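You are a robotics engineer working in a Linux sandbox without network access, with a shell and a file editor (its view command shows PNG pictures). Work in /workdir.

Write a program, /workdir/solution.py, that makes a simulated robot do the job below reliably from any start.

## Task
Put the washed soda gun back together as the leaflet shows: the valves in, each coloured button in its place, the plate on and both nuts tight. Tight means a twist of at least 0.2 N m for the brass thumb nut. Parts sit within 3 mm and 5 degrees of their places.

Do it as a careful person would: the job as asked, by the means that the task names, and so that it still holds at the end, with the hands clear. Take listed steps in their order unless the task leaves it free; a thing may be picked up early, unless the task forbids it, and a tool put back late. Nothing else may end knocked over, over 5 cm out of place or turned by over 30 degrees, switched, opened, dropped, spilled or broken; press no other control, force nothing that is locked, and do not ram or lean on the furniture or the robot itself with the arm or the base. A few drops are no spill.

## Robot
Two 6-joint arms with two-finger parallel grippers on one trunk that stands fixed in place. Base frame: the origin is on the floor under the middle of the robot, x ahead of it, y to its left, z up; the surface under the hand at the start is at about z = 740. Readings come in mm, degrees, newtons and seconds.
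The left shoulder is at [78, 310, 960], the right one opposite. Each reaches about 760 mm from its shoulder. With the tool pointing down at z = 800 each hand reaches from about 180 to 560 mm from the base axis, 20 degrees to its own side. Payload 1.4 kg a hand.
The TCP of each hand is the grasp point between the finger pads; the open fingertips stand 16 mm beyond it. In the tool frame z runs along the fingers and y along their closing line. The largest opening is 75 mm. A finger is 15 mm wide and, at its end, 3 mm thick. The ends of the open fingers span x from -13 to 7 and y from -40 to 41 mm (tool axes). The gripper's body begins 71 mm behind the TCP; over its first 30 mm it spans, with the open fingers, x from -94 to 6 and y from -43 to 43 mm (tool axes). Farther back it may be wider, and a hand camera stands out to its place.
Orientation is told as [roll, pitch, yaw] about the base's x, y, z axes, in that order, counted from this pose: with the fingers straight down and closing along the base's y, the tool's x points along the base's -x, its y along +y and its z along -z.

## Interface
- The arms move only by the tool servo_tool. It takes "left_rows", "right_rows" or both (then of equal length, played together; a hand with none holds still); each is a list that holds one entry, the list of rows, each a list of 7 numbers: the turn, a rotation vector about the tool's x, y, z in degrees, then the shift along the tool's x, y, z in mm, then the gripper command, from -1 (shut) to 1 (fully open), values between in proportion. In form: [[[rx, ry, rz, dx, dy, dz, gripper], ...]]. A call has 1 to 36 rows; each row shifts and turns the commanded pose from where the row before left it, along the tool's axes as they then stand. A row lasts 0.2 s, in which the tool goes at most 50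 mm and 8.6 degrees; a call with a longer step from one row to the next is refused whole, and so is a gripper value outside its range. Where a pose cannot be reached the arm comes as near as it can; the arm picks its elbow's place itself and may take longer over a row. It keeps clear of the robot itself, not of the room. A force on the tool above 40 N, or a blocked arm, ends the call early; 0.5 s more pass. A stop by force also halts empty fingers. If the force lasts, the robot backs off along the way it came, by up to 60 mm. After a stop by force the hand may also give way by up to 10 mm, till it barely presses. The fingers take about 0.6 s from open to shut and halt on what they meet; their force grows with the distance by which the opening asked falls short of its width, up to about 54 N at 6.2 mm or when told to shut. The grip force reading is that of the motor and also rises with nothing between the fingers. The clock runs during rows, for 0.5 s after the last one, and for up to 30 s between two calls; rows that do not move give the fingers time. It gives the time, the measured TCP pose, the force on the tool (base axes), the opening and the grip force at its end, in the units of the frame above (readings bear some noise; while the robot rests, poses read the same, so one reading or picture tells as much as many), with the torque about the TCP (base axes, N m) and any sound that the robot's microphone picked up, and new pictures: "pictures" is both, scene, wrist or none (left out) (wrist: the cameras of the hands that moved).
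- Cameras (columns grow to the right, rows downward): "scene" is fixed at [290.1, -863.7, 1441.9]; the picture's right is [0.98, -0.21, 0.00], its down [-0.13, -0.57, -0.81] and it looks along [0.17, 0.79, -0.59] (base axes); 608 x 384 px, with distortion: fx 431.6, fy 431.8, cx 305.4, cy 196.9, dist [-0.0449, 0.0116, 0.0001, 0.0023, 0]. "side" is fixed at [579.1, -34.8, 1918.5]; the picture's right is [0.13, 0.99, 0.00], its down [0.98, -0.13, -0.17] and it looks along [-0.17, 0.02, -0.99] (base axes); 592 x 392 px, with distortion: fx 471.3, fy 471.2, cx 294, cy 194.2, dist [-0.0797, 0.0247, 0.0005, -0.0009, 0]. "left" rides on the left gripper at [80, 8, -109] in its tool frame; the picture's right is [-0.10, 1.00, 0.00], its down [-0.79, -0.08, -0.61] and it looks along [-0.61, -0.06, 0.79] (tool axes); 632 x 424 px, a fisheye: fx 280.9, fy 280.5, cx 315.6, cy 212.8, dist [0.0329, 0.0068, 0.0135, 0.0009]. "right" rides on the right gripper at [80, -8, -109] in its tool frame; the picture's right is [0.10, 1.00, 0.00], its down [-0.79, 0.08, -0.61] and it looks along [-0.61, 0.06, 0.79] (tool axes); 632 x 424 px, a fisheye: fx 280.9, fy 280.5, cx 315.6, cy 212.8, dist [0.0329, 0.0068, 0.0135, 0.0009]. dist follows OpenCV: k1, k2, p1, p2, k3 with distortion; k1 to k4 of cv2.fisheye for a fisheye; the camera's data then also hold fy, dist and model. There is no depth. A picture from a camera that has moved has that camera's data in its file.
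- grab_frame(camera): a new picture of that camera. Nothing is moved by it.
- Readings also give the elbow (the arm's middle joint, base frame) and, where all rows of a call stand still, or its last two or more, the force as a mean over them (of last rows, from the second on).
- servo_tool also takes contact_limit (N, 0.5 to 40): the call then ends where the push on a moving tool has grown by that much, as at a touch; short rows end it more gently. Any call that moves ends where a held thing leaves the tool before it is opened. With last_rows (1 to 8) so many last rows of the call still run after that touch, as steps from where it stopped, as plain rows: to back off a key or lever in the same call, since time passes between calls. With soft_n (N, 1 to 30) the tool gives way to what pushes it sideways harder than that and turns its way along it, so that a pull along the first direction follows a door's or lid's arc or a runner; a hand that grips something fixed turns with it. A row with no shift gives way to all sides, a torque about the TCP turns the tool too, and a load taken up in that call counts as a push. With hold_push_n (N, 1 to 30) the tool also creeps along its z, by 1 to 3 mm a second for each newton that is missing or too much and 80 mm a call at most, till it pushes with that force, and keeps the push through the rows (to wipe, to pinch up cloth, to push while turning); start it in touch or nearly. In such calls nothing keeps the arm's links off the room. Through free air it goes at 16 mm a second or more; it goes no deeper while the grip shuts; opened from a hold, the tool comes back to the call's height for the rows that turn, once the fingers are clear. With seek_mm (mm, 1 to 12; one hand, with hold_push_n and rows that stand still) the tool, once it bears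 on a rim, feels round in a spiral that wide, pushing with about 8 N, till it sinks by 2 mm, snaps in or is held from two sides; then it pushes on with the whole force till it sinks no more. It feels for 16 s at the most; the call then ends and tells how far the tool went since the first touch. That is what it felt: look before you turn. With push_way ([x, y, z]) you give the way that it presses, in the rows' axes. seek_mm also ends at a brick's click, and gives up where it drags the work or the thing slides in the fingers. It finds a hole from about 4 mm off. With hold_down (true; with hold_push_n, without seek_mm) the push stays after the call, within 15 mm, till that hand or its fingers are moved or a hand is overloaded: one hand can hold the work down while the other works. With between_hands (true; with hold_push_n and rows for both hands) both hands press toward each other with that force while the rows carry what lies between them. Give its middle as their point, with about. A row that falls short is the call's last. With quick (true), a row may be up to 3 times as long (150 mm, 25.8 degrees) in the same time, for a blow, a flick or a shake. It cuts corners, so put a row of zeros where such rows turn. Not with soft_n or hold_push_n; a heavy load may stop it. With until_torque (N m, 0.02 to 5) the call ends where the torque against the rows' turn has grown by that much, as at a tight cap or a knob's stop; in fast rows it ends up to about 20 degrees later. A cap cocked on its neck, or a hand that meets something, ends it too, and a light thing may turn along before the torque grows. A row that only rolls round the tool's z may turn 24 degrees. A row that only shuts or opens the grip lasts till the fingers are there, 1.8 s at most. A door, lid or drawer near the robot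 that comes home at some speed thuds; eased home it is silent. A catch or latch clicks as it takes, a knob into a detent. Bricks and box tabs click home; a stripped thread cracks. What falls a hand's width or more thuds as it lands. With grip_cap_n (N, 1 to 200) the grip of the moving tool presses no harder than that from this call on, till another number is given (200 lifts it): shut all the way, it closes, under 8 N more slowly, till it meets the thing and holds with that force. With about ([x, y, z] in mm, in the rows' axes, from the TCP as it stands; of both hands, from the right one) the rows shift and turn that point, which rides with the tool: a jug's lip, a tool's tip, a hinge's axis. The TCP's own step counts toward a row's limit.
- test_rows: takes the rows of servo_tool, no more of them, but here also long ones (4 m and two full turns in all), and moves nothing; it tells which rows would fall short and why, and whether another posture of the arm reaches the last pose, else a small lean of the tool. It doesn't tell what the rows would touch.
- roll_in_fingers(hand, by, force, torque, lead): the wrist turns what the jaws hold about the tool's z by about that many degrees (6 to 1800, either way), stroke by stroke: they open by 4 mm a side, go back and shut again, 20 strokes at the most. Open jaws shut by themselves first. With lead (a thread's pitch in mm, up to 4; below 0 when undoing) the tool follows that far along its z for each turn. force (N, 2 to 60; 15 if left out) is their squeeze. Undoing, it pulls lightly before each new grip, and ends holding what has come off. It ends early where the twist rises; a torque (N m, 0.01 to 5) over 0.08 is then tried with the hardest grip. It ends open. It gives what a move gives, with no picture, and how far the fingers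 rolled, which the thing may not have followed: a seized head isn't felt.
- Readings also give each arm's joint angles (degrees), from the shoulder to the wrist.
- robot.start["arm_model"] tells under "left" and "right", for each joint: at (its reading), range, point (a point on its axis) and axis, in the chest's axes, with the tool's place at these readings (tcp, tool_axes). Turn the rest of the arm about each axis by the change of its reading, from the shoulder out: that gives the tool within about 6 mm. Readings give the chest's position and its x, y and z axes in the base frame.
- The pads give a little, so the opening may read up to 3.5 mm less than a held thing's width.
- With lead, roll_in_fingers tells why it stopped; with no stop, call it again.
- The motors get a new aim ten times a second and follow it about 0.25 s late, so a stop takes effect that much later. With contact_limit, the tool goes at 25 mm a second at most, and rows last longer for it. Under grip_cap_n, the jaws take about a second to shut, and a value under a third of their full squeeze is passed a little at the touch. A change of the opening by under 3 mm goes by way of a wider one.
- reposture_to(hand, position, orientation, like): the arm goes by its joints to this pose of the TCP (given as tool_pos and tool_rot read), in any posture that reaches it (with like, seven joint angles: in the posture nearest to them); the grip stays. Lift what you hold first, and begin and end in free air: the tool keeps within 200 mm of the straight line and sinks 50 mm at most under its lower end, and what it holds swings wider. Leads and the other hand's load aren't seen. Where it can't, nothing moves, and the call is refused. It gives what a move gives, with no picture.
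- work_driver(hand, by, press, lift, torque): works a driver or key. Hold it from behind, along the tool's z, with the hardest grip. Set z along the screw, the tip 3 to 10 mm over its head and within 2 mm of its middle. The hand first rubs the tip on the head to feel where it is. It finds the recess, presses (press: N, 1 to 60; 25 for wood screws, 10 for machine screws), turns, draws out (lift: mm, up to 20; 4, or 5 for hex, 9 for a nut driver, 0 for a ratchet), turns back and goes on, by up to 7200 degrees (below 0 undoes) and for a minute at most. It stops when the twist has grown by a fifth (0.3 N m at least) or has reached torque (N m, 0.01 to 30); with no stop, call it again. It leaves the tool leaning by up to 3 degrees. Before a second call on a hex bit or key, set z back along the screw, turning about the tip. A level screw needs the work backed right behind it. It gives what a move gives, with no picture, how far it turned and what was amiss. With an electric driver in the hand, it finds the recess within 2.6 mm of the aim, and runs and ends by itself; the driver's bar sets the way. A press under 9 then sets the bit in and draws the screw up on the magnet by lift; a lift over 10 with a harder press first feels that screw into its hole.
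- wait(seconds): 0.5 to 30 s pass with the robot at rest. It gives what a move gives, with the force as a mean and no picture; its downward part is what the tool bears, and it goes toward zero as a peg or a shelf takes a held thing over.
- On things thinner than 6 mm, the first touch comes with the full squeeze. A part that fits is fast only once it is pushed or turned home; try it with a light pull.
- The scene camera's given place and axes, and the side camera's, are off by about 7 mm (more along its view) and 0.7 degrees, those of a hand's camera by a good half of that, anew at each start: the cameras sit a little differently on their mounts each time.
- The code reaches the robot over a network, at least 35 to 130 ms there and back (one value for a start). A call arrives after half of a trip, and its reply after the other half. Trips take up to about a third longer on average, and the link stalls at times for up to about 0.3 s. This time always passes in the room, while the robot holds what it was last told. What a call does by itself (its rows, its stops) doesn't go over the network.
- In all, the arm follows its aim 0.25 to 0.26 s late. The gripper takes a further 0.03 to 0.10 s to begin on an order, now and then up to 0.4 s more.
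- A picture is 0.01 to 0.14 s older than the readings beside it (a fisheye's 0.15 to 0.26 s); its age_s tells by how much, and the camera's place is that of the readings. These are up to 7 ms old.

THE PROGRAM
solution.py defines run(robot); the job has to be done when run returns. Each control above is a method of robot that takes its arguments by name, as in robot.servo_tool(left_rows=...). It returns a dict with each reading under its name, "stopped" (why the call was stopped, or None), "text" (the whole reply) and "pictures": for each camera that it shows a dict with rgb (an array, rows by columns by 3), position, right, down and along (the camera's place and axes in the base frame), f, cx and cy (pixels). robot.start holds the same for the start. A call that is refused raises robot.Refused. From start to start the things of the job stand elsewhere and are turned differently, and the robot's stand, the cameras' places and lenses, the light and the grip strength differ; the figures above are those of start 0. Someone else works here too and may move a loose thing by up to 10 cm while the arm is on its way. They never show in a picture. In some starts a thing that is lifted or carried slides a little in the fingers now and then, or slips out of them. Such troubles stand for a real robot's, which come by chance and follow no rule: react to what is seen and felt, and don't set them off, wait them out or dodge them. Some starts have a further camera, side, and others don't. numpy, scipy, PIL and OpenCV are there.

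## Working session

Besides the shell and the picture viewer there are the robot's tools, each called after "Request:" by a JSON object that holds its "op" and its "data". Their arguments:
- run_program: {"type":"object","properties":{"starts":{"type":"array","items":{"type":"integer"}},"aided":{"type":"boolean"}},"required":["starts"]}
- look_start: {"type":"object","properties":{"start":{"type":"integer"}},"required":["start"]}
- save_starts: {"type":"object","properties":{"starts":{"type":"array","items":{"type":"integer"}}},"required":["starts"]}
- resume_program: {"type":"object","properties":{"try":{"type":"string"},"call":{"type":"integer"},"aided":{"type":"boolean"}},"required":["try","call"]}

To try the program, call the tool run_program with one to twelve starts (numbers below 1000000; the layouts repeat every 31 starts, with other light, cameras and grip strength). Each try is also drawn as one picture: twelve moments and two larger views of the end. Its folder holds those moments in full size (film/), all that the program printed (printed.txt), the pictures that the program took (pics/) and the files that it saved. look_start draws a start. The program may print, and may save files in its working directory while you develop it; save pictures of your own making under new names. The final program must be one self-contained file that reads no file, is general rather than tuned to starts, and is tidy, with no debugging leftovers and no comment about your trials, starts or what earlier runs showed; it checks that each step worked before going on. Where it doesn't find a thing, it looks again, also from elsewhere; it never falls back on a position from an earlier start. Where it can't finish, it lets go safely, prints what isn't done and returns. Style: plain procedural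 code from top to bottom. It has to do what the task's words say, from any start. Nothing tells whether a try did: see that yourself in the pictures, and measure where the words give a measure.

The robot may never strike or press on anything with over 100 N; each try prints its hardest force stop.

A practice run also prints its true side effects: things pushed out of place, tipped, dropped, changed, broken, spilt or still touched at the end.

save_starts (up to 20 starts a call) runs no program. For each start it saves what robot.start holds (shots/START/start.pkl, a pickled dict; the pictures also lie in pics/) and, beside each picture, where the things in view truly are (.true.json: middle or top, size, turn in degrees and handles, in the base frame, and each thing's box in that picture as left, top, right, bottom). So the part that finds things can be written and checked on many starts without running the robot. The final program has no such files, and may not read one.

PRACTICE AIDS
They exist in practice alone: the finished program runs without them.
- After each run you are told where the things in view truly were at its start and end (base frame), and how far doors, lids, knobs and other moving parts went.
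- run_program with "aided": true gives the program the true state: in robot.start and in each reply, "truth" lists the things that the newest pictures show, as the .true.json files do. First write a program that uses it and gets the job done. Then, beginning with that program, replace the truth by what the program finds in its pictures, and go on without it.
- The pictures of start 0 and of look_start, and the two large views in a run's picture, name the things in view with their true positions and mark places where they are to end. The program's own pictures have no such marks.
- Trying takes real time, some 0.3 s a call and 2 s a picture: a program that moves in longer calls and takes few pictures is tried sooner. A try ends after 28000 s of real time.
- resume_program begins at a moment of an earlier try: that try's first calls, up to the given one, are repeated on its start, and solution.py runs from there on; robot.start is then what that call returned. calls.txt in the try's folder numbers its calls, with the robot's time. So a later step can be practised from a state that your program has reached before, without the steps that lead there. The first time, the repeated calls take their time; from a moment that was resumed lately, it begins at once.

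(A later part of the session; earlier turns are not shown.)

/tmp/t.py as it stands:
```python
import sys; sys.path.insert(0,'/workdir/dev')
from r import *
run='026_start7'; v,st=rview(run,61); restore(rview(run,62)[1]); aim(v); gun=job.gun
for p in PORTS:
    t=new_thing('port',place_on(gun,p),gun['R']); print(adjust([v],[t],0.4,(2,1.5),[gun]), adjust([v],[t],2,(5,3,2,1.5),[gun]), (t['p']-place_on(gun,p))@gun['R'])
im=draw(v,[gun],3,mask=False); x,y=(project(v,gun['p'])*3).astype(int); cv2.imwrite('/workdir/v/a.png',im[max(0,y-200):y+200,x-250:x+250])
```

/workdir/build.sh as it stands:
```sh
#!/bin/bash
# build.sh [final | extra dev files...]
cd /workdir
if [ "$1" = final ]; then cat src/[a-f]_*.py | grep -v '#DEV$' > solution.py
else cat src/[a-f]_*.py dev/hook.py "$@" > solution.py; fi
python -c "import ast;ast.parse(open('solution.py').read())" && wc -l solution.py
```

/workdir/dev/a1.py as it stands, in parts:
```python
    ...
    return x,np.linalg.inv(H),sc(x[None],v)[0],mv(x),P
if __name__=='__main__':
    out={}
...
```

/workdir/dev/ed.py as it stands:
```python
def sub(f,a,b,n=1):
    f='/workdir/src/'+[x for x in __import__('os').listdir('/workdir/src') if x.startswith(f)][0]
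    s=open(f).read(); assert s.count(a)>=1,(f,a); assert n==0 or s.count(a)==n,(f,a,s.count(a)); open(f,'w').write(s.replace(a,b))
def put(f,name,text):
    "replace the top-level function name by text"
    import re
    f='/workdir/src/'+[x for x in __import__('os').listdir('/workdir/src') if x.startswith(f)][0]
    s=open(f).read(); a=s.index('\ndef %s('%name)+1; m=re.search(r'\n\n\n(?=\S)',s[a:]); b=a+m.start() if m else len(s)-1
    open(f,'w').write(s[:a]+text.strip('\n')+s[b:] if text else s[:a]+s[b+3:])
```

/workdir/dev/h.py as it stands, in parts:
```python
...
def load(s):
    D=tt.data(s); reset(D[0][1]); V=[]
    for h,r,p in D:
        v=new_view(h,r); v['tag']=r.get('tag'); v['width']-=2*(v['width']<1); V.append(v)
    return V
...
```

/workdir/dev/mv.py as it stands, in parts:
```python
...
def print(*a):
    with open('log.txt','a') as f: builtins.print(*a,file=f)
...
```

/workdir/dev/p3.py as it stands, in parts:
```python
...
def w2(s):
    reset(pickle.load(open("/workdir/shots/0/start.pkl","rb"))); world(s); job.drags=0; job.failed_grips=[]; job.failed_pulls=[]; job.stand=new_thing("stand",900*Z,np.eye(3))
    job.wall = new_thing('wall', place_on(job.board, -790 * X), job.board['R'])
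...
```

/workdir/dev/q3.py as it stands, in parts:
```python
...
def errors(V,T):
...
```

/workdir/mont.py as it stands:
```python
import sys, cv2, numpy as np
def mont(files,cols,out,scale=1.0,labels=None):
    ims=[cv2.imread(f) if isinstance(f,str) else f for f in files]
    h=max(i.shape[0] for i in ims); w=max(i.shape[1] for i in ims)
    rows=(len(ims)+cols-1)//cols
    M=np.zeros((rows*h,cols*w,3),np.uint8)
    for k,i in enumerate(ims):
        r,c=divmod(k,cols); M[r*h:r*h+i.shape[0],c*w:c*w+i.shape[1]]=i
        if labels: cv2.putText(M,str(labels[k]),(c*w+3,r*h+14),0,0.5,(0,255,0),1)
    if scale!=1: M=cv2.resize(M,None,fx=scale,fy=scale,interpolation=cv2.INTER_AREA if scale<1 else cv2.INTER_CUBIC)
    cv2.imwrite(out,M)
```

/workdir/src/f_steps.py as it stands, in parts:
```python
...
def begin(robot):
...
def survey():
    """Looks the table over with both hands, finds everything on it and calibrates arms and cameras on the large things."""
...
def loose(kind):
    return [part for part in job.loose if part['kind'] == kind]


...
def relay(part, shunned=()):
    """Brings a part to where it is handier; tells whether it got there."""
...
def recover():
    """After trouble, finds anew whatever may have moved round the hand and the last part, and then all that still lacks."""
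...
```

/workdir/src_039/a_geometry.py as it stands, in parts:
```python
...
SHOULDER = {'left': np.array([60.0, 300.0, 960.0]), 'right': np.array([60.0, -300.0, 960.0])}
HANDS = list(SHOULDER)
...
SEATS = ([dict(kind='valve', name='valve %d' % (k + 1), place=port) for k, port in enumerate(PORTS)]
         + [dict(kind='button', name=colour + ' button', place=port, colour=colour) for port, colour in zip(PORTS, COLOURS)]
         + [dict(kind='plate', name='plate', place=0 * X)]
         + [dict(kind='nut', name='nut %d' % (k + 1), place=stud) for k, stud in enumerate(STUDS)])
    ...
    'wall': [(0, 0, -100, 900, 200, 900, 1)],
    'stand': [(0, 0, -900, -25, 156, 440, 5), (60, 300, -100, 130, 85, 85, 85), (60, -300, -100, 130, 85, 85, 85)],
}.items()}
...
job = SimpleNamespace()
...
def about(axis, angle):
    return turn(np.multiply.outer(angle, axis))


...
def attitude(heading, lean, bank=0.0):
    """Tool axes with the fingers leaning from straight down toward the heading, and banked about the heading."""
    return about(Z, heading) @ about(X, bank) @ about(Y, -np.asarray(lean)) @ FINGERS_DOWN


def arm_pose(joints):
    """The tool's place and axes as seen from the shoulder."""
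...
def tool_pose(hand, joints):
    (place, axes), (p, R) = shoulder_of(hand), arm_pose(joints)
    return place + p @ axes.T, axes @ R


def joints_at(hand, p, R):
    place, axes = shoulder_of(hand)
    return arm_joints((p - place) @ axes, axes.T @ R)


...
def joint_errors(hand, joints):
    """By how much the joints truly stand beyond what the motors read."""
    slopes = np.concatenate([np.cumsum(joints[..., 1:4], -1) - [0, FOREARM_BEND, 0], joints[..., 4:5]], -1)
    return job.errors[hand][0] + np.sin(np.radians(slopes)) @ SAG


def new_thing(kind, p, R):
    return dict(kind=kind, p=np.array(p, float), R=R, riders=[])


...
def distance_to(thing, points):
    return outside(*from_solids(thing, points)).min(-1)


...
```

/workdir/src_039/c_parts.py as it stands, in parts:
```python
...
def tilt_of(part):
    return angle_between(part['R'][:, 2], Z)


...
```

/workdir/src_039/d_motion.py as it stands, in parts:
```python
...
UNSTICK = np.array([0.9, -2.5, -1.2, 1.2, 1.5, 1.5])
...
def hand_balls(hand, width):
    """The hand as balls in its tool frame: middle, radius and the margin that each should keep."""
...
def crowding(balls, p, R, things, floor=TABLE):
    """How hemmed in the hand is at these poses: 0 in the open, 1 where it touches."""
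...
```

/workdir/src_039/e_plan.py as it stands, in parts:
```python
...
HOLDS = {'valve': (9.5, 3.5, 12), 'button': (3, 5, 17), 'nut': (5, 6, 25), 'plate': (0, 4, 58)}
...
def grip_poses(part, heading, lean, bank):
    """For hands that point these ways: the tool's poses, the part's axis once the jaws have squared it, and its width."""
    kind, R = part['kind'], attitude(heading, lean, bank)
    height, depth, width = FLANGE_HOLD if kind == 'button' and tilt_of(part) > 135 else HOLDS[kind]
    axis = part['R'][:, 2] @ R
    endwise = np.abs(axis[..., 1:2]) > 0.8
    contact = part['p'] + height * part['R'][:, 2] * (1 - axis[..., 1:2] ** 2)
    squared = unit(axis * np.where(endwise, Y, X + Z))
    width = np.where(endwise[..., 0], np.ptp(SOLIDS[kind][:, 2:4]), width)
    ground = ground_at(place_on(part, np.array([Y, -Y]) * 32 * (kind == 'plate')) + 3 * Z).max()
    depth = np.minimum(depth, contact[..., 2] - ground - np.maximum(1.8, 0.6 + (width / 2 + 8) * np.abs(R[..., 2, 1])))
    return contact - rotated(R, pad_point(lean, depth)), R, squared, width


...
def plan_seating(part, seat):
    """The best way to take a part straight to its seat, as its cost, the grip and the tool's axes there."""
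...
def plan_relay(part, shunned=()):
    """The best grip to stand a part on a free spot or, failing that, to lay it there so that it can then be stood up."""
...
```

Request:
{"op": "run_program", "data": {"starts": [23,209], "aided": true}}

```text
start 23: the program ran to its end; ended at 35 s after 334 calls; force stops 0; side effects: none; picture: runs/040_start23/film.png
truly, at the start (base frame, mm): soda gun body middle [523.0, 85.0, 803.0], turned 134.0 degrees; gun valve middle [539.0, 233.0, 753.0], turned -105.0 degrees; blue gun button middle [353.0, -183.0, 758.0], turned -176.0 degrees; gun valve middle [414.0, 421.0, 753.0], turned -16.0 degrees; brown gun button middle [411.0, -292.0, 748.0], turned -5.0 degrees; gun valve middle [247.0, 82.0, 763.0], turned -169.0 degrees; yellow gun button middle [367.0, 57.0, 758.0], turned -11.0 degrees; gun valve middle [355.0, 400.0, 753.0], turned 36.0 degrees; green gun button middle [363.0, -324.0, 748.0], turned -82.0 degrees; gun valve middle [508.0, 236.0, 763.0], turned 24.0 degrees; red gun button middle [324.0, -231.0, 758.0], turned -140.0 degrees; gun valve middle [543.0, 372.0, 753.0], turned 175.0 degrees; orange gun button middle [200.0, 135.0, 748.0], turned -118.0 degrees; button plate middle [300.0, 205.0, 761.0], turned -90.0 degrees; brass thumb nut middle [472.0, -126.0, 761.0], turned 38.0 degrees; brass thumb nut middle [509.0, -249.0, 761.0], turned -98.0 degrees
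truly, at the end (base frame, mm): soda gun body middle [523.0, 85.0, 803.0], turned 134.0 degrees; gun valve middle [539.0, 233.0, 753.0], turned -105.0 degrees; blue gun button middle [353.0, -183.0, 758.0], turned -176.0 degrees; gun valve middle [414.0, 421.0, 753.0], turned -16.0 degrees; brown gun button middle [411.0, -292.0, 748.0], turned -5.0 degrees; gun valve middle [247.0, 82.0, 763.0], turned -169.0 degrees; yellow gun button middle [367.0, 57.0, 758.0], turned -11.0 degrees; gun valve middle [355.0, 400.0, 753.0], turned 36.0 degrees; green gun button middle [363.0, -324.0, 748.0], turned -82.0 degrees; gun valve middle [508.0, 236.0, 763.0], turned 24.0 degrees; red gun button middle [324.0, -231.0, 758.0], turned -140.0 degrees; gun valve middle [543.0, 372.0, 753.0], turned 175.0 degrees; orange gun button middle [200.0, 135.0, 748.0], turned -118.0 degrees; button plate middle [300.0, 205.0, 761.0], turned -90.0 degrees; brass thumb nut middle [472.0, -126.0, 761.0], turned 38.0 degrees; brass thumb nut middle [509.0, -249.0, 761.0], turned -98.0 degrees
330 92.58870840072632

start 209: the program ran to its end; ended at 31 s after 334 calls; force stops 0; side effects: none; picture: runs/040_start209/film.png
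truly, at the start (base frame, mm): soda gun body middle [523.0, 85.0, 803.0], turned 134.0 degrees; gun valve middle [539.0, 233.0, 753.0], turned -105.0 degrees; blue gun button middle [353.0, -183.0, 758.0], turned -176.0 degrees; gun valve middle [414.0, 421.0, 753.0], turned -16.0 degrees; brown gun button middle [411.0, -292.0, 748.0], turned -5.0 degrees; gun valve middle [247.0, 82.0, 763.0], turned -169.0 degrees; yellow gun button middle [367.0, 57.0, 758.0], turned -11.0 degrees; gun valve middle [355.0, 400.0, 753.0], turned 36.0 degrees; green gun button middle [363.0, -324.0, 748.0], turned -82.0 degrees; gun valve middle [508.0, 236.0, 763.0], turned 24.0 degrees; red gun button middle [324.0, -231.0, 758.0], turned -140.0 degrees; gun valve middle [543.0, 372.0, 753.0], turned 175.0 degrees; orange gun button middle [200.0, 135.0, 748.0], turned -118.0 degrees; button plate middle [300.0, 205.0, 761.0], turned -90.0 degrees; brass thumb nut middle [472.0, -126.0, 761.0], turned 38.0 degrees; brass thumb nut middle [509.0, -249.0, 761.0], turned -98.0 degrees
truly, at the end (base frame, mm): soda gun body middle [523.0, 85.0, 803.0], turned 134.0 degrees; gun valve middle [539.0, 233.0, 753.0], turned -105.0 degrees; blue gun button middle [353.0, -183.0, 758.0], turned -176.0 degrees; gun valve middle [414.0, 421.0, 753.0], turned -16.0 degrees; brown gun button middle [411.0, -292.0, 748.0], turned -5.0 degrees; gun valve middle [247.0, 82.0, 763.0], turned -169.0 degrees; yellow gun button middle [367.0, 57.0, 758.0], turned -11.0 degrees; gun valve middle [355.0, 400.0, 753.0], turned 36.0 degrees; green gun button middle [363.0, -324.0, 748.0], turned -82.0 degrees; gun valve middle [508.0, 236.0, 763.0], turned 24.0 degrees; red gun button middle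 [324.0, -231.0, 758.0], turned -140.0 degrees; orange gun button middle [200.0, 135.0, 748.0], turned -118.0 degrees; button plate middle [300.0, 205.0, 761.0], turned -90.0 degrees; brass thumb nut middle [472.0, -126.0, 761.0], turned 38.0 degrees; brass thumb nut middle [509.0, -249.0, 761.0], turned -98.0 degrees; soda gun leaflet middle [657.0, -297.0, 873.0], turned -91.0 degrees
330 85.77424812316895
```

```bash
cd /workdir; cp sol_039.py solution.py; cd dev; cat > n3.py <<'EOF'
from h import *
import re,collections
O=[o for f in glob.glob('/workdir/runs/040_*/tests.pkl') for o in pickle.load(open(f,'rb'))]
print(len(O))
if __name__=='__main__':
  for t,n in collections.Counter(re.sub(r'-?\d+\.\d+|\d\d+','#',o[5]) for o in O).most_common(8): print(n,t[:500])
EOF
python n3.py
```

```text
660
316 every row is in reach
129 right hand would fall short: row 4 (row 4: the arm would meet the robot's body; short by # mm and # degrees; no clear posture reaches the last pose from here; it does with the tool turned by [#, #, #] degrees about the base axes)
124 left hand would fall short: row 4 (row 4: the arm would meet the robot's body; short by # mm and # degrees; no clear posture reaches the last pose from here; it does with the tool turned by [#, #, #] degrees about the base axes)
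53 left hand would fall short: row 4 (row 4: the arm would meet the robot's body; short by # mm and # degrees; no clear posture reaches the last pose from here)
38 right hand would fall short: row 4 (row 4: the arm would meet the robot's body; short by # mm and # degrees; no clear posture reaches the last pose from here)
```

```bash
cd /workdir/dev; cat > n4.py <<'EOF'
from n3 import *
ok=np.array([o[5].startswith('every') for o in O]); gap=np.array([o[4] for o in O])
stand=new_thing('stand',900*Z,np.eye(3))
G=[]
for hand,p,h,l,g,t in O:
    b=hand_balls(hand,29); R=attitude(h,l); d=distance_to(stand,p+b[:,:3]@R.T)-b[:,3]; G.append(d.argmin()-len(b))
G=np.array(G)
if __name__=='__main__':
  for a in range(-25,25,5):
    m=(gap>=a)&(gap<a+5); print(a,m.sum(),ok[m].sum())
  for k in np.unique(G):
    m=G==k; print(hand_balls('left',29)[k,:4],m.sum(),'lowest ok',np.sort(gap[m&ok])[:5].round(),'highest bad',np.sort(gap[m&~ok])[::-1][:7].round())
  for o in sorted([o for o,k in zip(O,ok) if not k],key=lambda o:-o[4])[:25]: print(o[0],o[1].round(),round(o[2]),round(o[3]),round(o[4]),re.search('short by.*?;',o[5]).group())
EOF
python n4.py
```

```text
660
-25 66 10
-20 82 14
-15 69 11
-10 90 21
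-5 89 26
0 77 50
5 58 55
10 54 54
15 39 39
20 36 36
[ 6.6 17.2 16.5  0. ] 45 lowest ok [-1.  0.  1.  2.  2.] highest bad [ 4.  1.  1.  0. -2. -3. -3.]
[  6.6 -17.2  16.5   0. ] 36 lowest ok [-4. -2. -0.  1.  2.] highest bad [ 1.  1. -0. -1. -2. -2. -2.]
[-38.4   25.75 -20.     0.  ] 1 lowest ok [] highest bad [-25.]
[-51.5  30.8 -32.    0. ] 7 lowest ok [] highest bad [ -4.  -7.  -9. -10. -15. -21. -23.]
[-51.5 -30.8 -32.    0. ] 5 lowest ok [] highest bad [-11. -14. -16. -16. -20.]
[-67.44  36.79 -46.     0.  ] 20 lowest ok [ 6.  8.  8. 11.] highest bad [  3.  -1.  -6.  -7.  -8. -10. -10.]
[  6.6   36.79 -46.     0.  ] 22 lowest ok [ 9. 11. 17. 21. 22.] highest bad [ 6.  5.  5.  3. -2. -3. -5.]
[-67.44 -36.79 -46.     0.  ] 27 lowest ok [-1.  4.  5.  8.  9.] highest bad [ -1.  -2.  -6.  -8. -11. -12. -12.]
[-30.42 -36.79 -46.     0.  ] 1 lowest ok [] highest bad [-17.]
[  6.6  -36.79 -46.     0.  ] 16 lowest ok [ 7.  8. 11. 13. 14.] highest bad [  1.  -1.  -1.  -2.  -4.  -6. -11.]
[-82.48  38.5  -60.     0.  ] 26 lowest ok [ 4.  5. 14. 15. 19.] highest bad [ 4.  0. -1. -2. -3. -3. -6.]
[  6.6  38.5 -60.    0. ] 16 lowest ok [ 8. 15.] highest bad [ -0.  -0.  -5.  -6.  -9. -11. -14.]
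[-82.48 -38.5  -60.     0.  ] 26 lowest ok [ 4.  7. 10. 10. 15.] highest bad [ 2. -1. -1. -2. -4. -6. -8.]
[  6.6 -38.5 -60.    0. ] 14 lowest ok [ 7. 21.] highest bad [  1.   0.  -1. -11. -13. -15. -15.]
[-79. -32. -86.  15.] 27 lowest ok [ 6.  9. 11. 12.] highest bad [ 7.  4.  2.  2. -1. -2. -4.]
[-79.  32. -86.  15.] 25 lowest ok [-0.  7.  8.  8. 13.] highest bad [ 2.  1.  1. -1. -4. -4. -6.]
[-43. -32. -86.  15.] 10 lowest ok [ 8. 11. 14. 19.] highest bad [  1.  -4.  -8.  -8. -11. -18.]
[-43.  32. -86.  15.] 5 lowest ok [4.] highest bad [ -2.  -3.  -5. -14.]
[ -7. -32. -86.  15.] 65 lowest ok [0. 0. 2. 6. 7.] highest bad [ 2.  1.  0. -1. -1. -3. -3.]
[ -7.  32. -86.  15.] 50 lowest ok [1. 4. 4. 5. 7.] highest bad [ 5. -1. -1. -1. -3. -4. -4.]
[  40.    0. -112.   16.] 14 lowest ok [-12. -11.  -5.   2.   4.] highest bad [ -2.  -3.  -8.  -9.  -9. -10. -13.]
[  86.    8. -117.   24.] 202 lowest ok [-24. -24. -24. -23. -23.] highest bad [ 4. -3. -3. -4. -5. -6. -6.]
left [208. 182. 767.] -112 40 7 short by 3.0 mm and 0.0 degrees;
left [189. 186. 800.] 51 -11 6 short by 4.0 mm and 0.0 degrees;
right [185. -87. 765.] 56 -22 5 short by 6.0 mm and 0.0 degrees;
right [198.  40. 765.] 73 -14 5 short by 6.0 mm and 0.0 degrees;
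right [ 186. -162.  768.] 54 -19 5 short by 6.0 mm and 0.0 degrees;
left [191. 157. 758.] -63 -16 4 short by 7.0 mm and 0.0 degrees;
right [220. -75. 775.] 135 27 4 short by 7.0 mm and 0.0 degrees;
left [176.  15. 779.] 29 -11 4 short by 4.0 mm and 0.0 degrees;
left [224.  17. 786.] -107 7 4 short by 6.0 mm and 0.0 degrees;
right [189. 100. 780.] 153 45 3 short by 4.0 mm and 0.0 degrees;
left [185.  78. 795.] 61 -22 3 short by 7.0 mm and 0.0 degrees;
left [ 214. -173.  768.] -103 20 2 short by 4.0 mm and 0.0 degrees;
right [222.  87. 775.] 121 20 2 short by 10.0 mm and 0.0 degrees;
left [204. 117. 775.] -120 39 2 short by 4.0 mm and 0.0 degrees;
left [219. 140. 790.] -97 -29 2 short by 6.0 mm and 0.0 degrees;
left [198. 192. 785.] -82 -25 2 short by 6.0 mm and 0.0 degrees;
right [220. -14. 769.] 100 -13 1 short by 9.0 mm and 0.0 degrees;
left [179. 112. 789.] -55 -33 1 short by 7.0 mm and 0.0 degrees;
left [201. -21. 794.] -83 -8 1 short by 6.0 mm and 0.0 degrees;
right [167. 111. 786.] 2 -9 1 short by 7.0 mm and 0.0 degrees;
left [179. 101. 771.] -44 -15 1 short by 9.0 mm and 0.0 degrees;
left [198. -38. 790.] -97 46 1 short by 6.0 mm and 0.0 degrees;
right [171.   2. 785.] 22 -9 1 short by 9.0 mm and 0.0 degrees;
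left [205. 151. 774.] 90 -32 1 short by 4.0 mm and 0.0 degrees;
right [185.  91. 786.] -38 -1 1 short by 12.0 mm and 0.0 degrees;
```

```bash
cd /workdir/dev; cat > n5.py <<'EOF'
from p3 import *
def read_gap(hand,p,R,w,cam=False):
    joints = joints_at(hand, p, R)[0]
    p, R = arm_pose(joints - joint_errors(hand, joints))
    b = hand_balls(hand, w)[:-2]
    return (distance_to(new_thing('stand',900*Z,np.eye(3)), p + SHOULDER[hand] + b[:, :3] @ R.T) - b[:, 3]).min()
w2(23)
part=min(job.loose,key=lambda p:p['p'][0])
job.gun=new_thing('gun',[424,-13,838],about(Z,82))
job.loose=[job.plate,part]+loose('nut')
if __name__=='__main__':
 for depth in (5,2):
  HOLDS['button']=(3,depth,17)
  for hand in HANDS:
    for lean in (-10,-15,-20,-25,-30,-35):
        H=np.arange(-60,61,20.); p,R,_,_=grip_poses(part,H,lean+0*H,0*H); b=hand_balls(hand,29)
        print(depth,hand,lean,'room',joints_at(hand,p,R)[1].round(),'stand',np.max([crowding(b,p+r*Z,R,[job.stand],0) for r in (0,15,30)],0),'board',crowding(b,p,R,[job.board,job.plate]),'read',np.round([read_gap(hand,a,c,29) for a,c in zip(p,R)]))
EOF
python n5.py; grep -h " calibrate " /workdir/runs/0[23]*/log.txt | awk 'NR%3==0' | sed 's/.*gun//' | cut -c1-260 | tail -14
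```

```text
5 left -10 room [48. 48. 47. 43. 37. 31. 24.] stand [0.84 1.24 1.25 1.25 1.25 1.25 1.2 ] board [0.75 0.75 0.   0.   0.   0.75 0.75] read [12. 22. 30. 35. 30. 22. 12.]
5 left -15 room [48. 48. 50. 47. 40. 33. 24.] stand [0.47 0.89 1.02 1.02 1.02 1.01 0.87] board [0.96 0.96 0.19 0.18 0.18 0.96 0.96] read [15. 25. 29. 35. 29. 25. 15.]
5 left -20 room [42. 42. 44. 49. 44. 35. 25.] stand [0.17 0.49 0.7  0.78 0.79 0.73 0.56] board [1.18 1.   0.52 0.47 0.47 1.   1.18] read [17. 25. 29. 34. 29. 25. 17.]
5 left -25 room [36. 36. 39. 44. 47. 37. 26.] stand [0.04 0.09 0.29 0.4  0.44 0.4  0.28] board [1.31 0.92 0.86 0.76 0.77 0.92 1.31] read [20. 24. 28. 34. 28. 25. 20.]
5 left -30 room [31. 31. 34. 39. 48. 40. 27.] stand [0.   0.   0.   0.   0.01 0.04 0.02] board [1.25 1.08 1.22 1.03 1.08 1.22 1.25] read [22. 24. 28. 34. 28. 24. 22.]
5 left -35 room [25. 25. 28. 34. 44. 43. 29.] stand [0. 0. 0. 0. 0. 0. 0.] board [1.39 1.39 1.39 1.3  1.39 1.39 1.39] read [23. 24. 28. 34. 28. 24. 23.]
5 right -10 room [-7. 15. 35. 28. 17.  1. -9.] stand [1.2  1.25 1.25 1.25 1.25 1.24 0.84] board [0.75 0.75 0.   0.   0.   0.75 0.75] read [12. 22. 29. 35. 29. 22.  9.]
5 right -15 room [ -6.  16.  37.  23.   5. -17. -29.] stand [0.87 1.01 1.02 1.02 1.02 0.89 0.47] board [0.96 0.96 0.19 0.18 0.18 0.96 0.96] read [15. 25. 29. 34. 29. 18.  5.]
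5 right -20 room [ -5.  18.  36.  18. -10. -34. -48.] stand [0.56 0.73 0.79 0.78 0.7  0.49 0.17] board [1.18 1.   0.52 0.47 0.47 1.   1.18] read [17. 25. 29. 34. 24. 11.  1.]
5 right -25 room [ -4.  20.  34.  11. -24. -51. -66.] stand [0.28 0.4  0.44 0.4  0.29 0.09 0.04] board [1.31 0.92 0.86 0.76 0.77 0.92 1.31] read [20. 25. 28. 34. 17.  3. -3.]
5 right -30 room [ -4.  21.  32.   2. -39. -68. -84.] stand [0.02 0.04 0.01 0.   0.   0.   0.  ] board [1.25 1.08 1.22 1.03 1.08 1.22 1.25] read [22. 24. 28. 34. 10. -4. -7.]
5 right -35 room [  -4.   22.   29.   -7.  -53.  -84. -100.] stand [0. 0. 0. 0. 0. 0. 0.] board [1.39 1.39 1.39 1.3  1.39 1.39 1.39] read [ 22.  24.  28.  30.   2. -11. -13.]
2 left -10 room [49. 49. 47. 43. 37. 31. 24.] stand [0.74 1.11 1.11 1.11 1.11 1.11 1.07] board [0. 0. 0. 0. 0. 0. 0.] read [12. 22. 30. 35. 30. 22. 12.]
2 left -15 room [47. 47. 49. 47. 41. 33. 24.] stand [0.38 0.76 0.88 0.88 0.88 0.88 0.75] board [0.01 0.01 0.   0.   0.   0.01 0.01] read [15. 25. 29. 35. 29. 25. 15.]
2 left -20 room [42. 42. 44. 48. 44. 35. 25.] stand [0.17 0.38 0.58 0.65 0.66 0.61 0.45] board [0.23 0.23 0.34 0.25 0.14 0.33 0.23] read [17. 25. 29. 34. 29. 25. 17.]
2 left -25 room [36. 36. 38. 44. 47. 37. 26.] stand [0.04 0.   0.18 0.29 0.32 0.28 0.17] board [0.46 0.45 0.68 0.61 0.46 0.68 0.46] read [20. 25. 28. 34. 28. 25. 20.]
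2 left -30 room [30. 30. 33. 39. 47. 40. 27.] stand [0. 0. 0. 0. 0. 0. 0.] board [0.69 0.64 1.03 0.94 0.82 1.03 0.82] read [22. 24. 28. 34. 28. 24. 22.]
2 left -35 room [25. 25. 28. 34. 43. 43. 29.] stand [0. 0. 0. 0. 0. 0. 0.] board [0.92 0.79 1.38 1.2  1.2  1.32 1.2 ] read [23. 24. 28. 34. 28. 25. 23.]
2 right -10 room [-7. 15. 35. 27. 16.  1. -9.] stand [1.07 1.11 1.11 1.11 1.11 1.11 0.74] board [0. 0. 0. 0. 0. 0. 0.] read [12. 22. 30. 35. 29. 22.  9.]
2 right -15 room [ -6.  16.  36.  23.   4. -17. -29.] stand [0.75 0.88 0.88 0.88 0.88 0.76 0.38] board [0.01 0.01 0.   0.   0.   0.01 0.01] read [15. 25. 29. 35. 29. 18.  5.]
2 right -20 room [ -5.  18.  35.  17. -10. -35. -48.] stand [0.45 0.61 0.66 0.65 0.58 0.38 0.17] board [0.23 0.23 0.34 0.25 0.14 0.33 0.23] read [17. 25. 29. 34. 24. 11.  1.]
2 right -25 room [ -4.  20.  34.  11. -24. -51. -66.] stand [0.17 0.28 0.32 0.29 0.18 0.   0.04] board [0.46 0.45 0.68 0.61 0.46 0.68 0.46] read [20. 25. 28. 34. 17.  3. -3.]
2 right -30 room [ -4.  21.  32.   2. -39. -68. -84.] stand [0. 0. 0. 0. 0. 0. 0.] board [0.69 0.64 1.03 0.94 0.82 1.03 0.82] read [22. 24. 28. 34. 10. -4. -7.]
2 right -35 room [  -4.   22.   29.   -7.  -52.  -84. -100.] stand [0. 0. 0. 0. 0. 0. 0.] board [0.92 0.79 1.38 1.2  1.2  1.32 1.2 ] read [ 22.  24.  28.  30.   2. -11. -13.]
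 [583.97  -7.22 836.83] -3.91 [-0.    0.11  0.28  4.39 -0.08 -0.12  8.01 -0.48 -1.24  0.05  0.06  0.  ] [ 0.14  0.1  -0.16  1.69 -1.12 -1.71 -7.26  0.42 -0.87 -0.05  0.08  0.  ]
 [ 560.19 -192.15  837.07] 121.95 [ 0.01  0.03  0.1   1.21  1.33 -1.69 -0.35  1.29 -0.07  0.02  0.04  0.  ] [-0.02  0.06  0.31 -0.06  1.05 -0.87 -0.04 -1.37  0.11 -0.05 -0.04 -0.  ]
 [607.96 -42.01 837.37] 167.41 [ 0.11 -0.02  0.02 -1.38 -0.36  0.42  1.64  0.93  1.04 -0.01  0.02  0.  ] [-0.08  0.09 -0.15 -2.23 -0.18  1.01 -2.37 -1.01  0.67 -0.02 -0.03 -0.  ]
 [610.45 -19.72 837.27] -173.93 [ 0.01  0.19  0.21  3.72 -0.9   1.36  8.96  0.52 -0.52  0.05  0.01  0.  ] [ 0.17  0.12  0.26 -0.78 -0.68 -3.05 -8.82 -0.53  0.66 -0.04 -0.21  0.  ]
 [587.05  34.52 837.47] 4.77 [ 0.42  0.16 -0.1  -1.1  -1.16  0.68  5.23  3.24  0.35 -0.   -0.14  0.  ] [-0.33  0.01  0.07 -4.11  0.79  4.68 -6.29 -3.25  2.53  0.06 -0.01 -0.  ]
 [543.51 163.06 835.78] -173.76 [ 0.21 -0.05  0.48  0.07  0.14 -1.1   0.37  1.05  0.73 -0.03 -0.11  0.  ] [-0.22  0.04  0.18 -0.19  1.13  0.31  0.05 -1.16  1.15 -0.01 -0.1  -0.  ]
 [552.22  39.82 838.75] 92.38 [ 0.11  0.07  0.13 -2.02 -0.73  0.42 -6.85  1.86  1.81 -0.01 -0.15  0.  ] [-0.24  0.13  0.24  1.7   0.38  1.24  7.75 -1.95  0.18 -0.09 -0.1  -0.  ]
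 [562.77  -7.46 837.61] 18.87 [ 0.02  0.04  0.09  0.01 -1.14  0.42 -1.22  0.17  0.39  0.03 -0.06  0.  ] [-0.07  0.05  0.24  1.38 -1.54  0.88  2.07 -0.19  0.7   0.02 -0.01 -0.  ]
 [587.02  29.88 836.98] -1.02 [-0.01  0.12  0.2   4.43  0.59  0.04  2.78  0.31 -1.62 -0.03 -0.06 -0.  ] [ 0.06  0.16  0.19  3.09 -0.28 -0.66 -2.86 -0.42 -0.33 -0.01 -0.06  0.  ]
 [584.04  -7.78 837.17] -3.85 [-0.05  0.07  0.28  4.19 -0.14 -0.15  7.76 -0.29 -1.88  0.08 -0.01 -0.  ] [ 0.19  0.13 -0.06  1.58 -1.22 -1.68 -7.41  0.3  -0.09 -0.04  0.04  0.  ]
 [608.1  -41.93 837.71] 167.46 [ 0.17  0.04  0.07 -1.42 -0.4   0.46  1.1   0.61  1.3  -0.01  0.    0.  ] [-0.16  0.06  0.03 -2.31 -0.08  0.94 -1.54 -0.72  1.65 -0.02 -0.11 -0.  ]
 [611.15 -19.21 837.22] -174.24 [ 0.04  0.17  0.14  3.7  -0.88  1.32  8.37  0.51 -0.59  0.04  0.06  0.  ] [ 0.12  0.08  0.23 -0.76 -0.58 -3.14 -8.84 -0.59  0.95 -0.05 -0.19  0.  ]
 [587.22  34.81 837.62] 4.71 [ 0.48  0.12 -0.19 -1.09 -0.99  0.75  4.73  2.42 -0.24  0.03 -0.15  0.  ] [-0.4   0.04 -0.02 -4.09  0.77  4.68 -6.56 -2.48  2.91  0.04  0.09 -0.  ]
 [543.73 162.96 835.91] -173.75 [ 0.17 -0.04  0.54 -0.02  0.09 -1.16  0.46  1.25  0.99 -0.   -0.14  0.  ] [-0.18  0.05  0.1  -0.12  1.05  0.32  0.01 -1.33  0.92 -0.01 -0.06 -0.  ]
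```

View /workdir/start0/pics/000_side.png

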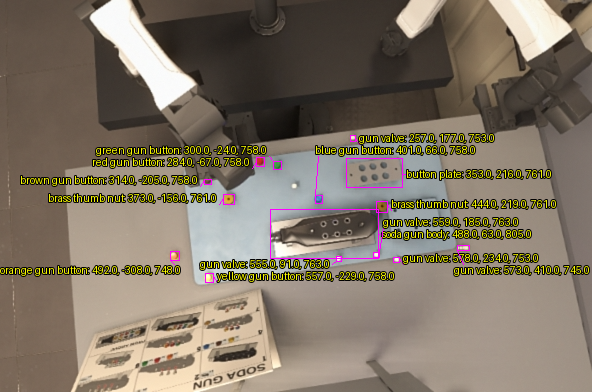

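```bash
cd /workdir/dev; cat > n6.py <<'EOF'
from n5 import *
rng=np.random.default_rng(1); p0=part['p'].copy(); b0=job.board['p'].copy(); pl0=job.plate['p'].copy(); res=[]
for k in range(30):
    d=rng.normal(0,5.5); c=rng.normal(0,7)
    for h,s in zip(HANDS,(1,-1)):
        job.errors[h]=np.array([rng.normal(0,[.2,.1,.2,2.3,1.1,2]),[s*d,0,-1.4,0,0,0]])
    job.stand['p'][0]=abs(d); part['p']=p0+c*X+rng.normal(0,[1.5,1.5,.5]); job.board['p']=b0+c*X; job.plate['p']=pl0+c*X
    _,g,R=plan_seating(part,SEATS[11]); how='seat'
    if not g: g,how=plan_relay(part),'relay'
    gap=g and min(read_gap(g['hand'],*tool_pose(g['hand'],joints_at(g['hand'],g['p']+r*Z,g['R'])[0]+u*UNSTICK),29) for r,u in ((0,0),(30,1)))
    res.append(bool(g) and gap>7)
    print(round(d),round(c),g and (how,g['hand'],round(g['heading']),int(g['lean']),round(float(g['cost']),1),round(gap)),flush=True)
print(np.mean(res))
EOF
python n6.py > /tmp/before.txt &
sleep 4
python - <<'EOF'
from ed import *
sub('e',"""    axis = part['R'][:, 2] @ R
    endwise""","""    # Fingers that lean far back take a standing button higher up, so that their backs pass over the board's edge.
    depth = depth - 3.5 * (lean < -20) * (kind == 'button' and tilt_of(part) < 15)
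    axis = part['R'][:, 2] @ R
    endwise""")
sub('a',"""    'stand': [(0, 0, -900, -25, 156, 440, 5), (60, 300, -100, 130, 85, 85, 85), (60, -300, -100, 130, 85, 85, 85)],""",
"""    'stand': [(0, 0, -900, -25, 156, 440, 5), (0, 0, -900, -90, 163, 440, 5),
              (60, 300, -100, 130, 85, 85, 85), (60, -300, -100, 130, 85, 85, 85)],""")
EOF
python n6.py > /tmp/after.txt; wait; paste /tmp/before.txt /tmp/after.txt | column -t -s$'\t'
```

```text
bash: column: command not found
```

```bash
paste /tmp/before.txt /tmp/after.txt | expand -t 52
```

```text
2 6 ('seat', 'left', 290, -5, 1.4, 8)               2 6 ('seat', 'left', 330, -20, 0.5, 27)
-2 -5 ('seat', 'left', 300, -15, 1.5, 16)           -2 -5 ('seat', 'left', 320, -20, 0.6, 20)
4 5 ('seat', 'left', 290, -10, 1.3, 11)             4 5 ('seat', 'left', 340, -20, 0.6, 27)
-5 5 ('seat', 'left', 290, -10, 1.4, 19)            -5 5 ('seat', 'left', 330, -20, 0.5, 35)
-9 2 ('seat', 'left', 320, -20, 0.7, 35)            -9 2 ('seat', 'left', 320, -20, 0.7, 28)
4 -4 ('relay', 'right', 330, -25, 1.6, 20)          4 -4 ('relay', 'right', 330, -25, 1.3, 14)
-1 5 ('seat', 'left', 290, -5, 1.5, -1)             -1 5 ('seat', 'left', 330, -20, 0.5, 9)
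4 11 ('seat', 'left', 290, -5, 1.0, 24)             4 11 ('seat', 'left', 290, -5, 1.0, 23)
-2 -7 ('relay', 'right', 150, 45, 2.0, 10)          -2 -7 ('relay', 'right', 330, -25, 1.4, 12)
-5 -3 ('relay', 'right', 150, 45, 2.1, 11)          -5 -3 ('relay', 'right', 330, -25, 1.4, 11)
0 1 ('seat', 'left', 290, -5, 1.6, 9)               0 1 ('seat', 'left', 340, -20, 0.7, 29)
0 -11 ('relay', 'right', 150, 45, 2.2, 7)           0 -11 ('relay', 'right', 340, -25, 1.4, 10)
-4 0 ('seat', 'left', 330, -20, 0.7, 27)            -4 0 ('seat', 'left', 330, -20, 0.7, 20)
4 -2 ('relay', 'right', 330, -25, 1.6, 17)          4 -2 ('relay', 'right', 330, -25, 1.3, 14)
-4 -8 ('relay', 'right', 330, -25, 1.7, 9)          -4 -8 ('relay', 'right', 340, -25, 1.4, 7)
-3 -6 ('relay', 'right', 150, 45, 2.5, 4)           -3 -6 ('relay', 'right', 340, -25, 1.4, 6)
-14 22 ('seat', 'left', 340, -20, 0.6, 68)          -14 22 ('seat', 'left', 340, -20, 0.6, 61)
-1 -6 ('relay', 'right', 150, 45, 2.2, 7)           -1 -6 ('relay', 'right', 330, -25, 1.4, 8)
8 0 ('relay', 'right', 150, 45, 2.3, 21)            8 0 ('relay', 'left', 330, -25, 0.4, 22)
-2 -2 ('seat', 'left', 340, -20, 0.7, 27)           -2 -2 ('seat', 'left', 340, -20, 0.7, 20)
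-6 4 ('seat', 'left', 290, -10, 1.5, 21)            -6 4 ('seat', 'left', 340, -20, 0.7, 38)
-6 4 ('seat', 'left', 300, -15, 1.0, 20)            -6 4 ('seat', 'left', 320, -20, 0.5, 22)
-7 -8 ('relay', 'left', 10, -25, 0.8, 34)           -7 -8 ('relay', 'right', 340, -25, 1.4, 5)
4 -1 ('relay', 'right', 150, 45, 1.8, 21)           4 -1 ('relay', 'left', 320, -25, 0.3, 13)
6 -7 ('relay', 'right', 160, 45, 3.2, 21)           6 -7 ('relay', 'right', 340, -25, 1.4, 19)
-2 7 ('seat', 'left', 290, -5, 1.3, 16)             -2 7 ('seat', 'left', 330, -20, 0.5, 38)
6 10 ('seat', 'left', 290, -5, 1.2, 4)              6 10 ('seat', 'left', 290, -5, 1.4, 1)
7 12 ('seat', 'left', 290, -10, 1.0, 8)             7 12 ('seat', 'left', 290, -10, 1.2, 5)
1 2 ('seat', 'left', 290, -10, 1.5, 5)              1 2 ('seat', 'left', 320, -20, 0.5, 17)
1 1 ('seat', 'left', 290, -10, 1.4, 8)              1 1 ('seat', 'left', 340, -20, 0.7, 22)
0.8333333333333334                                  0.8333333333333334
```

```bash
cd /workdir; cat > dev/x41.py <<'EOF'


def run(robot):
    begin(robot)
    survey()
    job.gun['rest'] = (job.gun['p'][2], job.gun['R'][:, 2])
    for k in range(7):
        try:
            near = [part for part in job.loose if part is not job.plate and part['p'][0] < 265]
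            if not near:
                print('moved after', k)
                return
            part = max(near, key=lambda part: part['kind'] == 'valve')
            grip = plan_relay(part)
            print(part['kind'], part['p'].round(), round(tilt_of(part)), job.stand['p'][0].round(), grip and (grip['hand'], round(grip['heading']), int(grip['lean']), round(float(grip['cost']), 1)))
            relay(part)
        except Trouble as trouble:
            print(trouble)
            recover()
EOF
./build.sh dev/x41.py
```

```text
2158 solution.py
```

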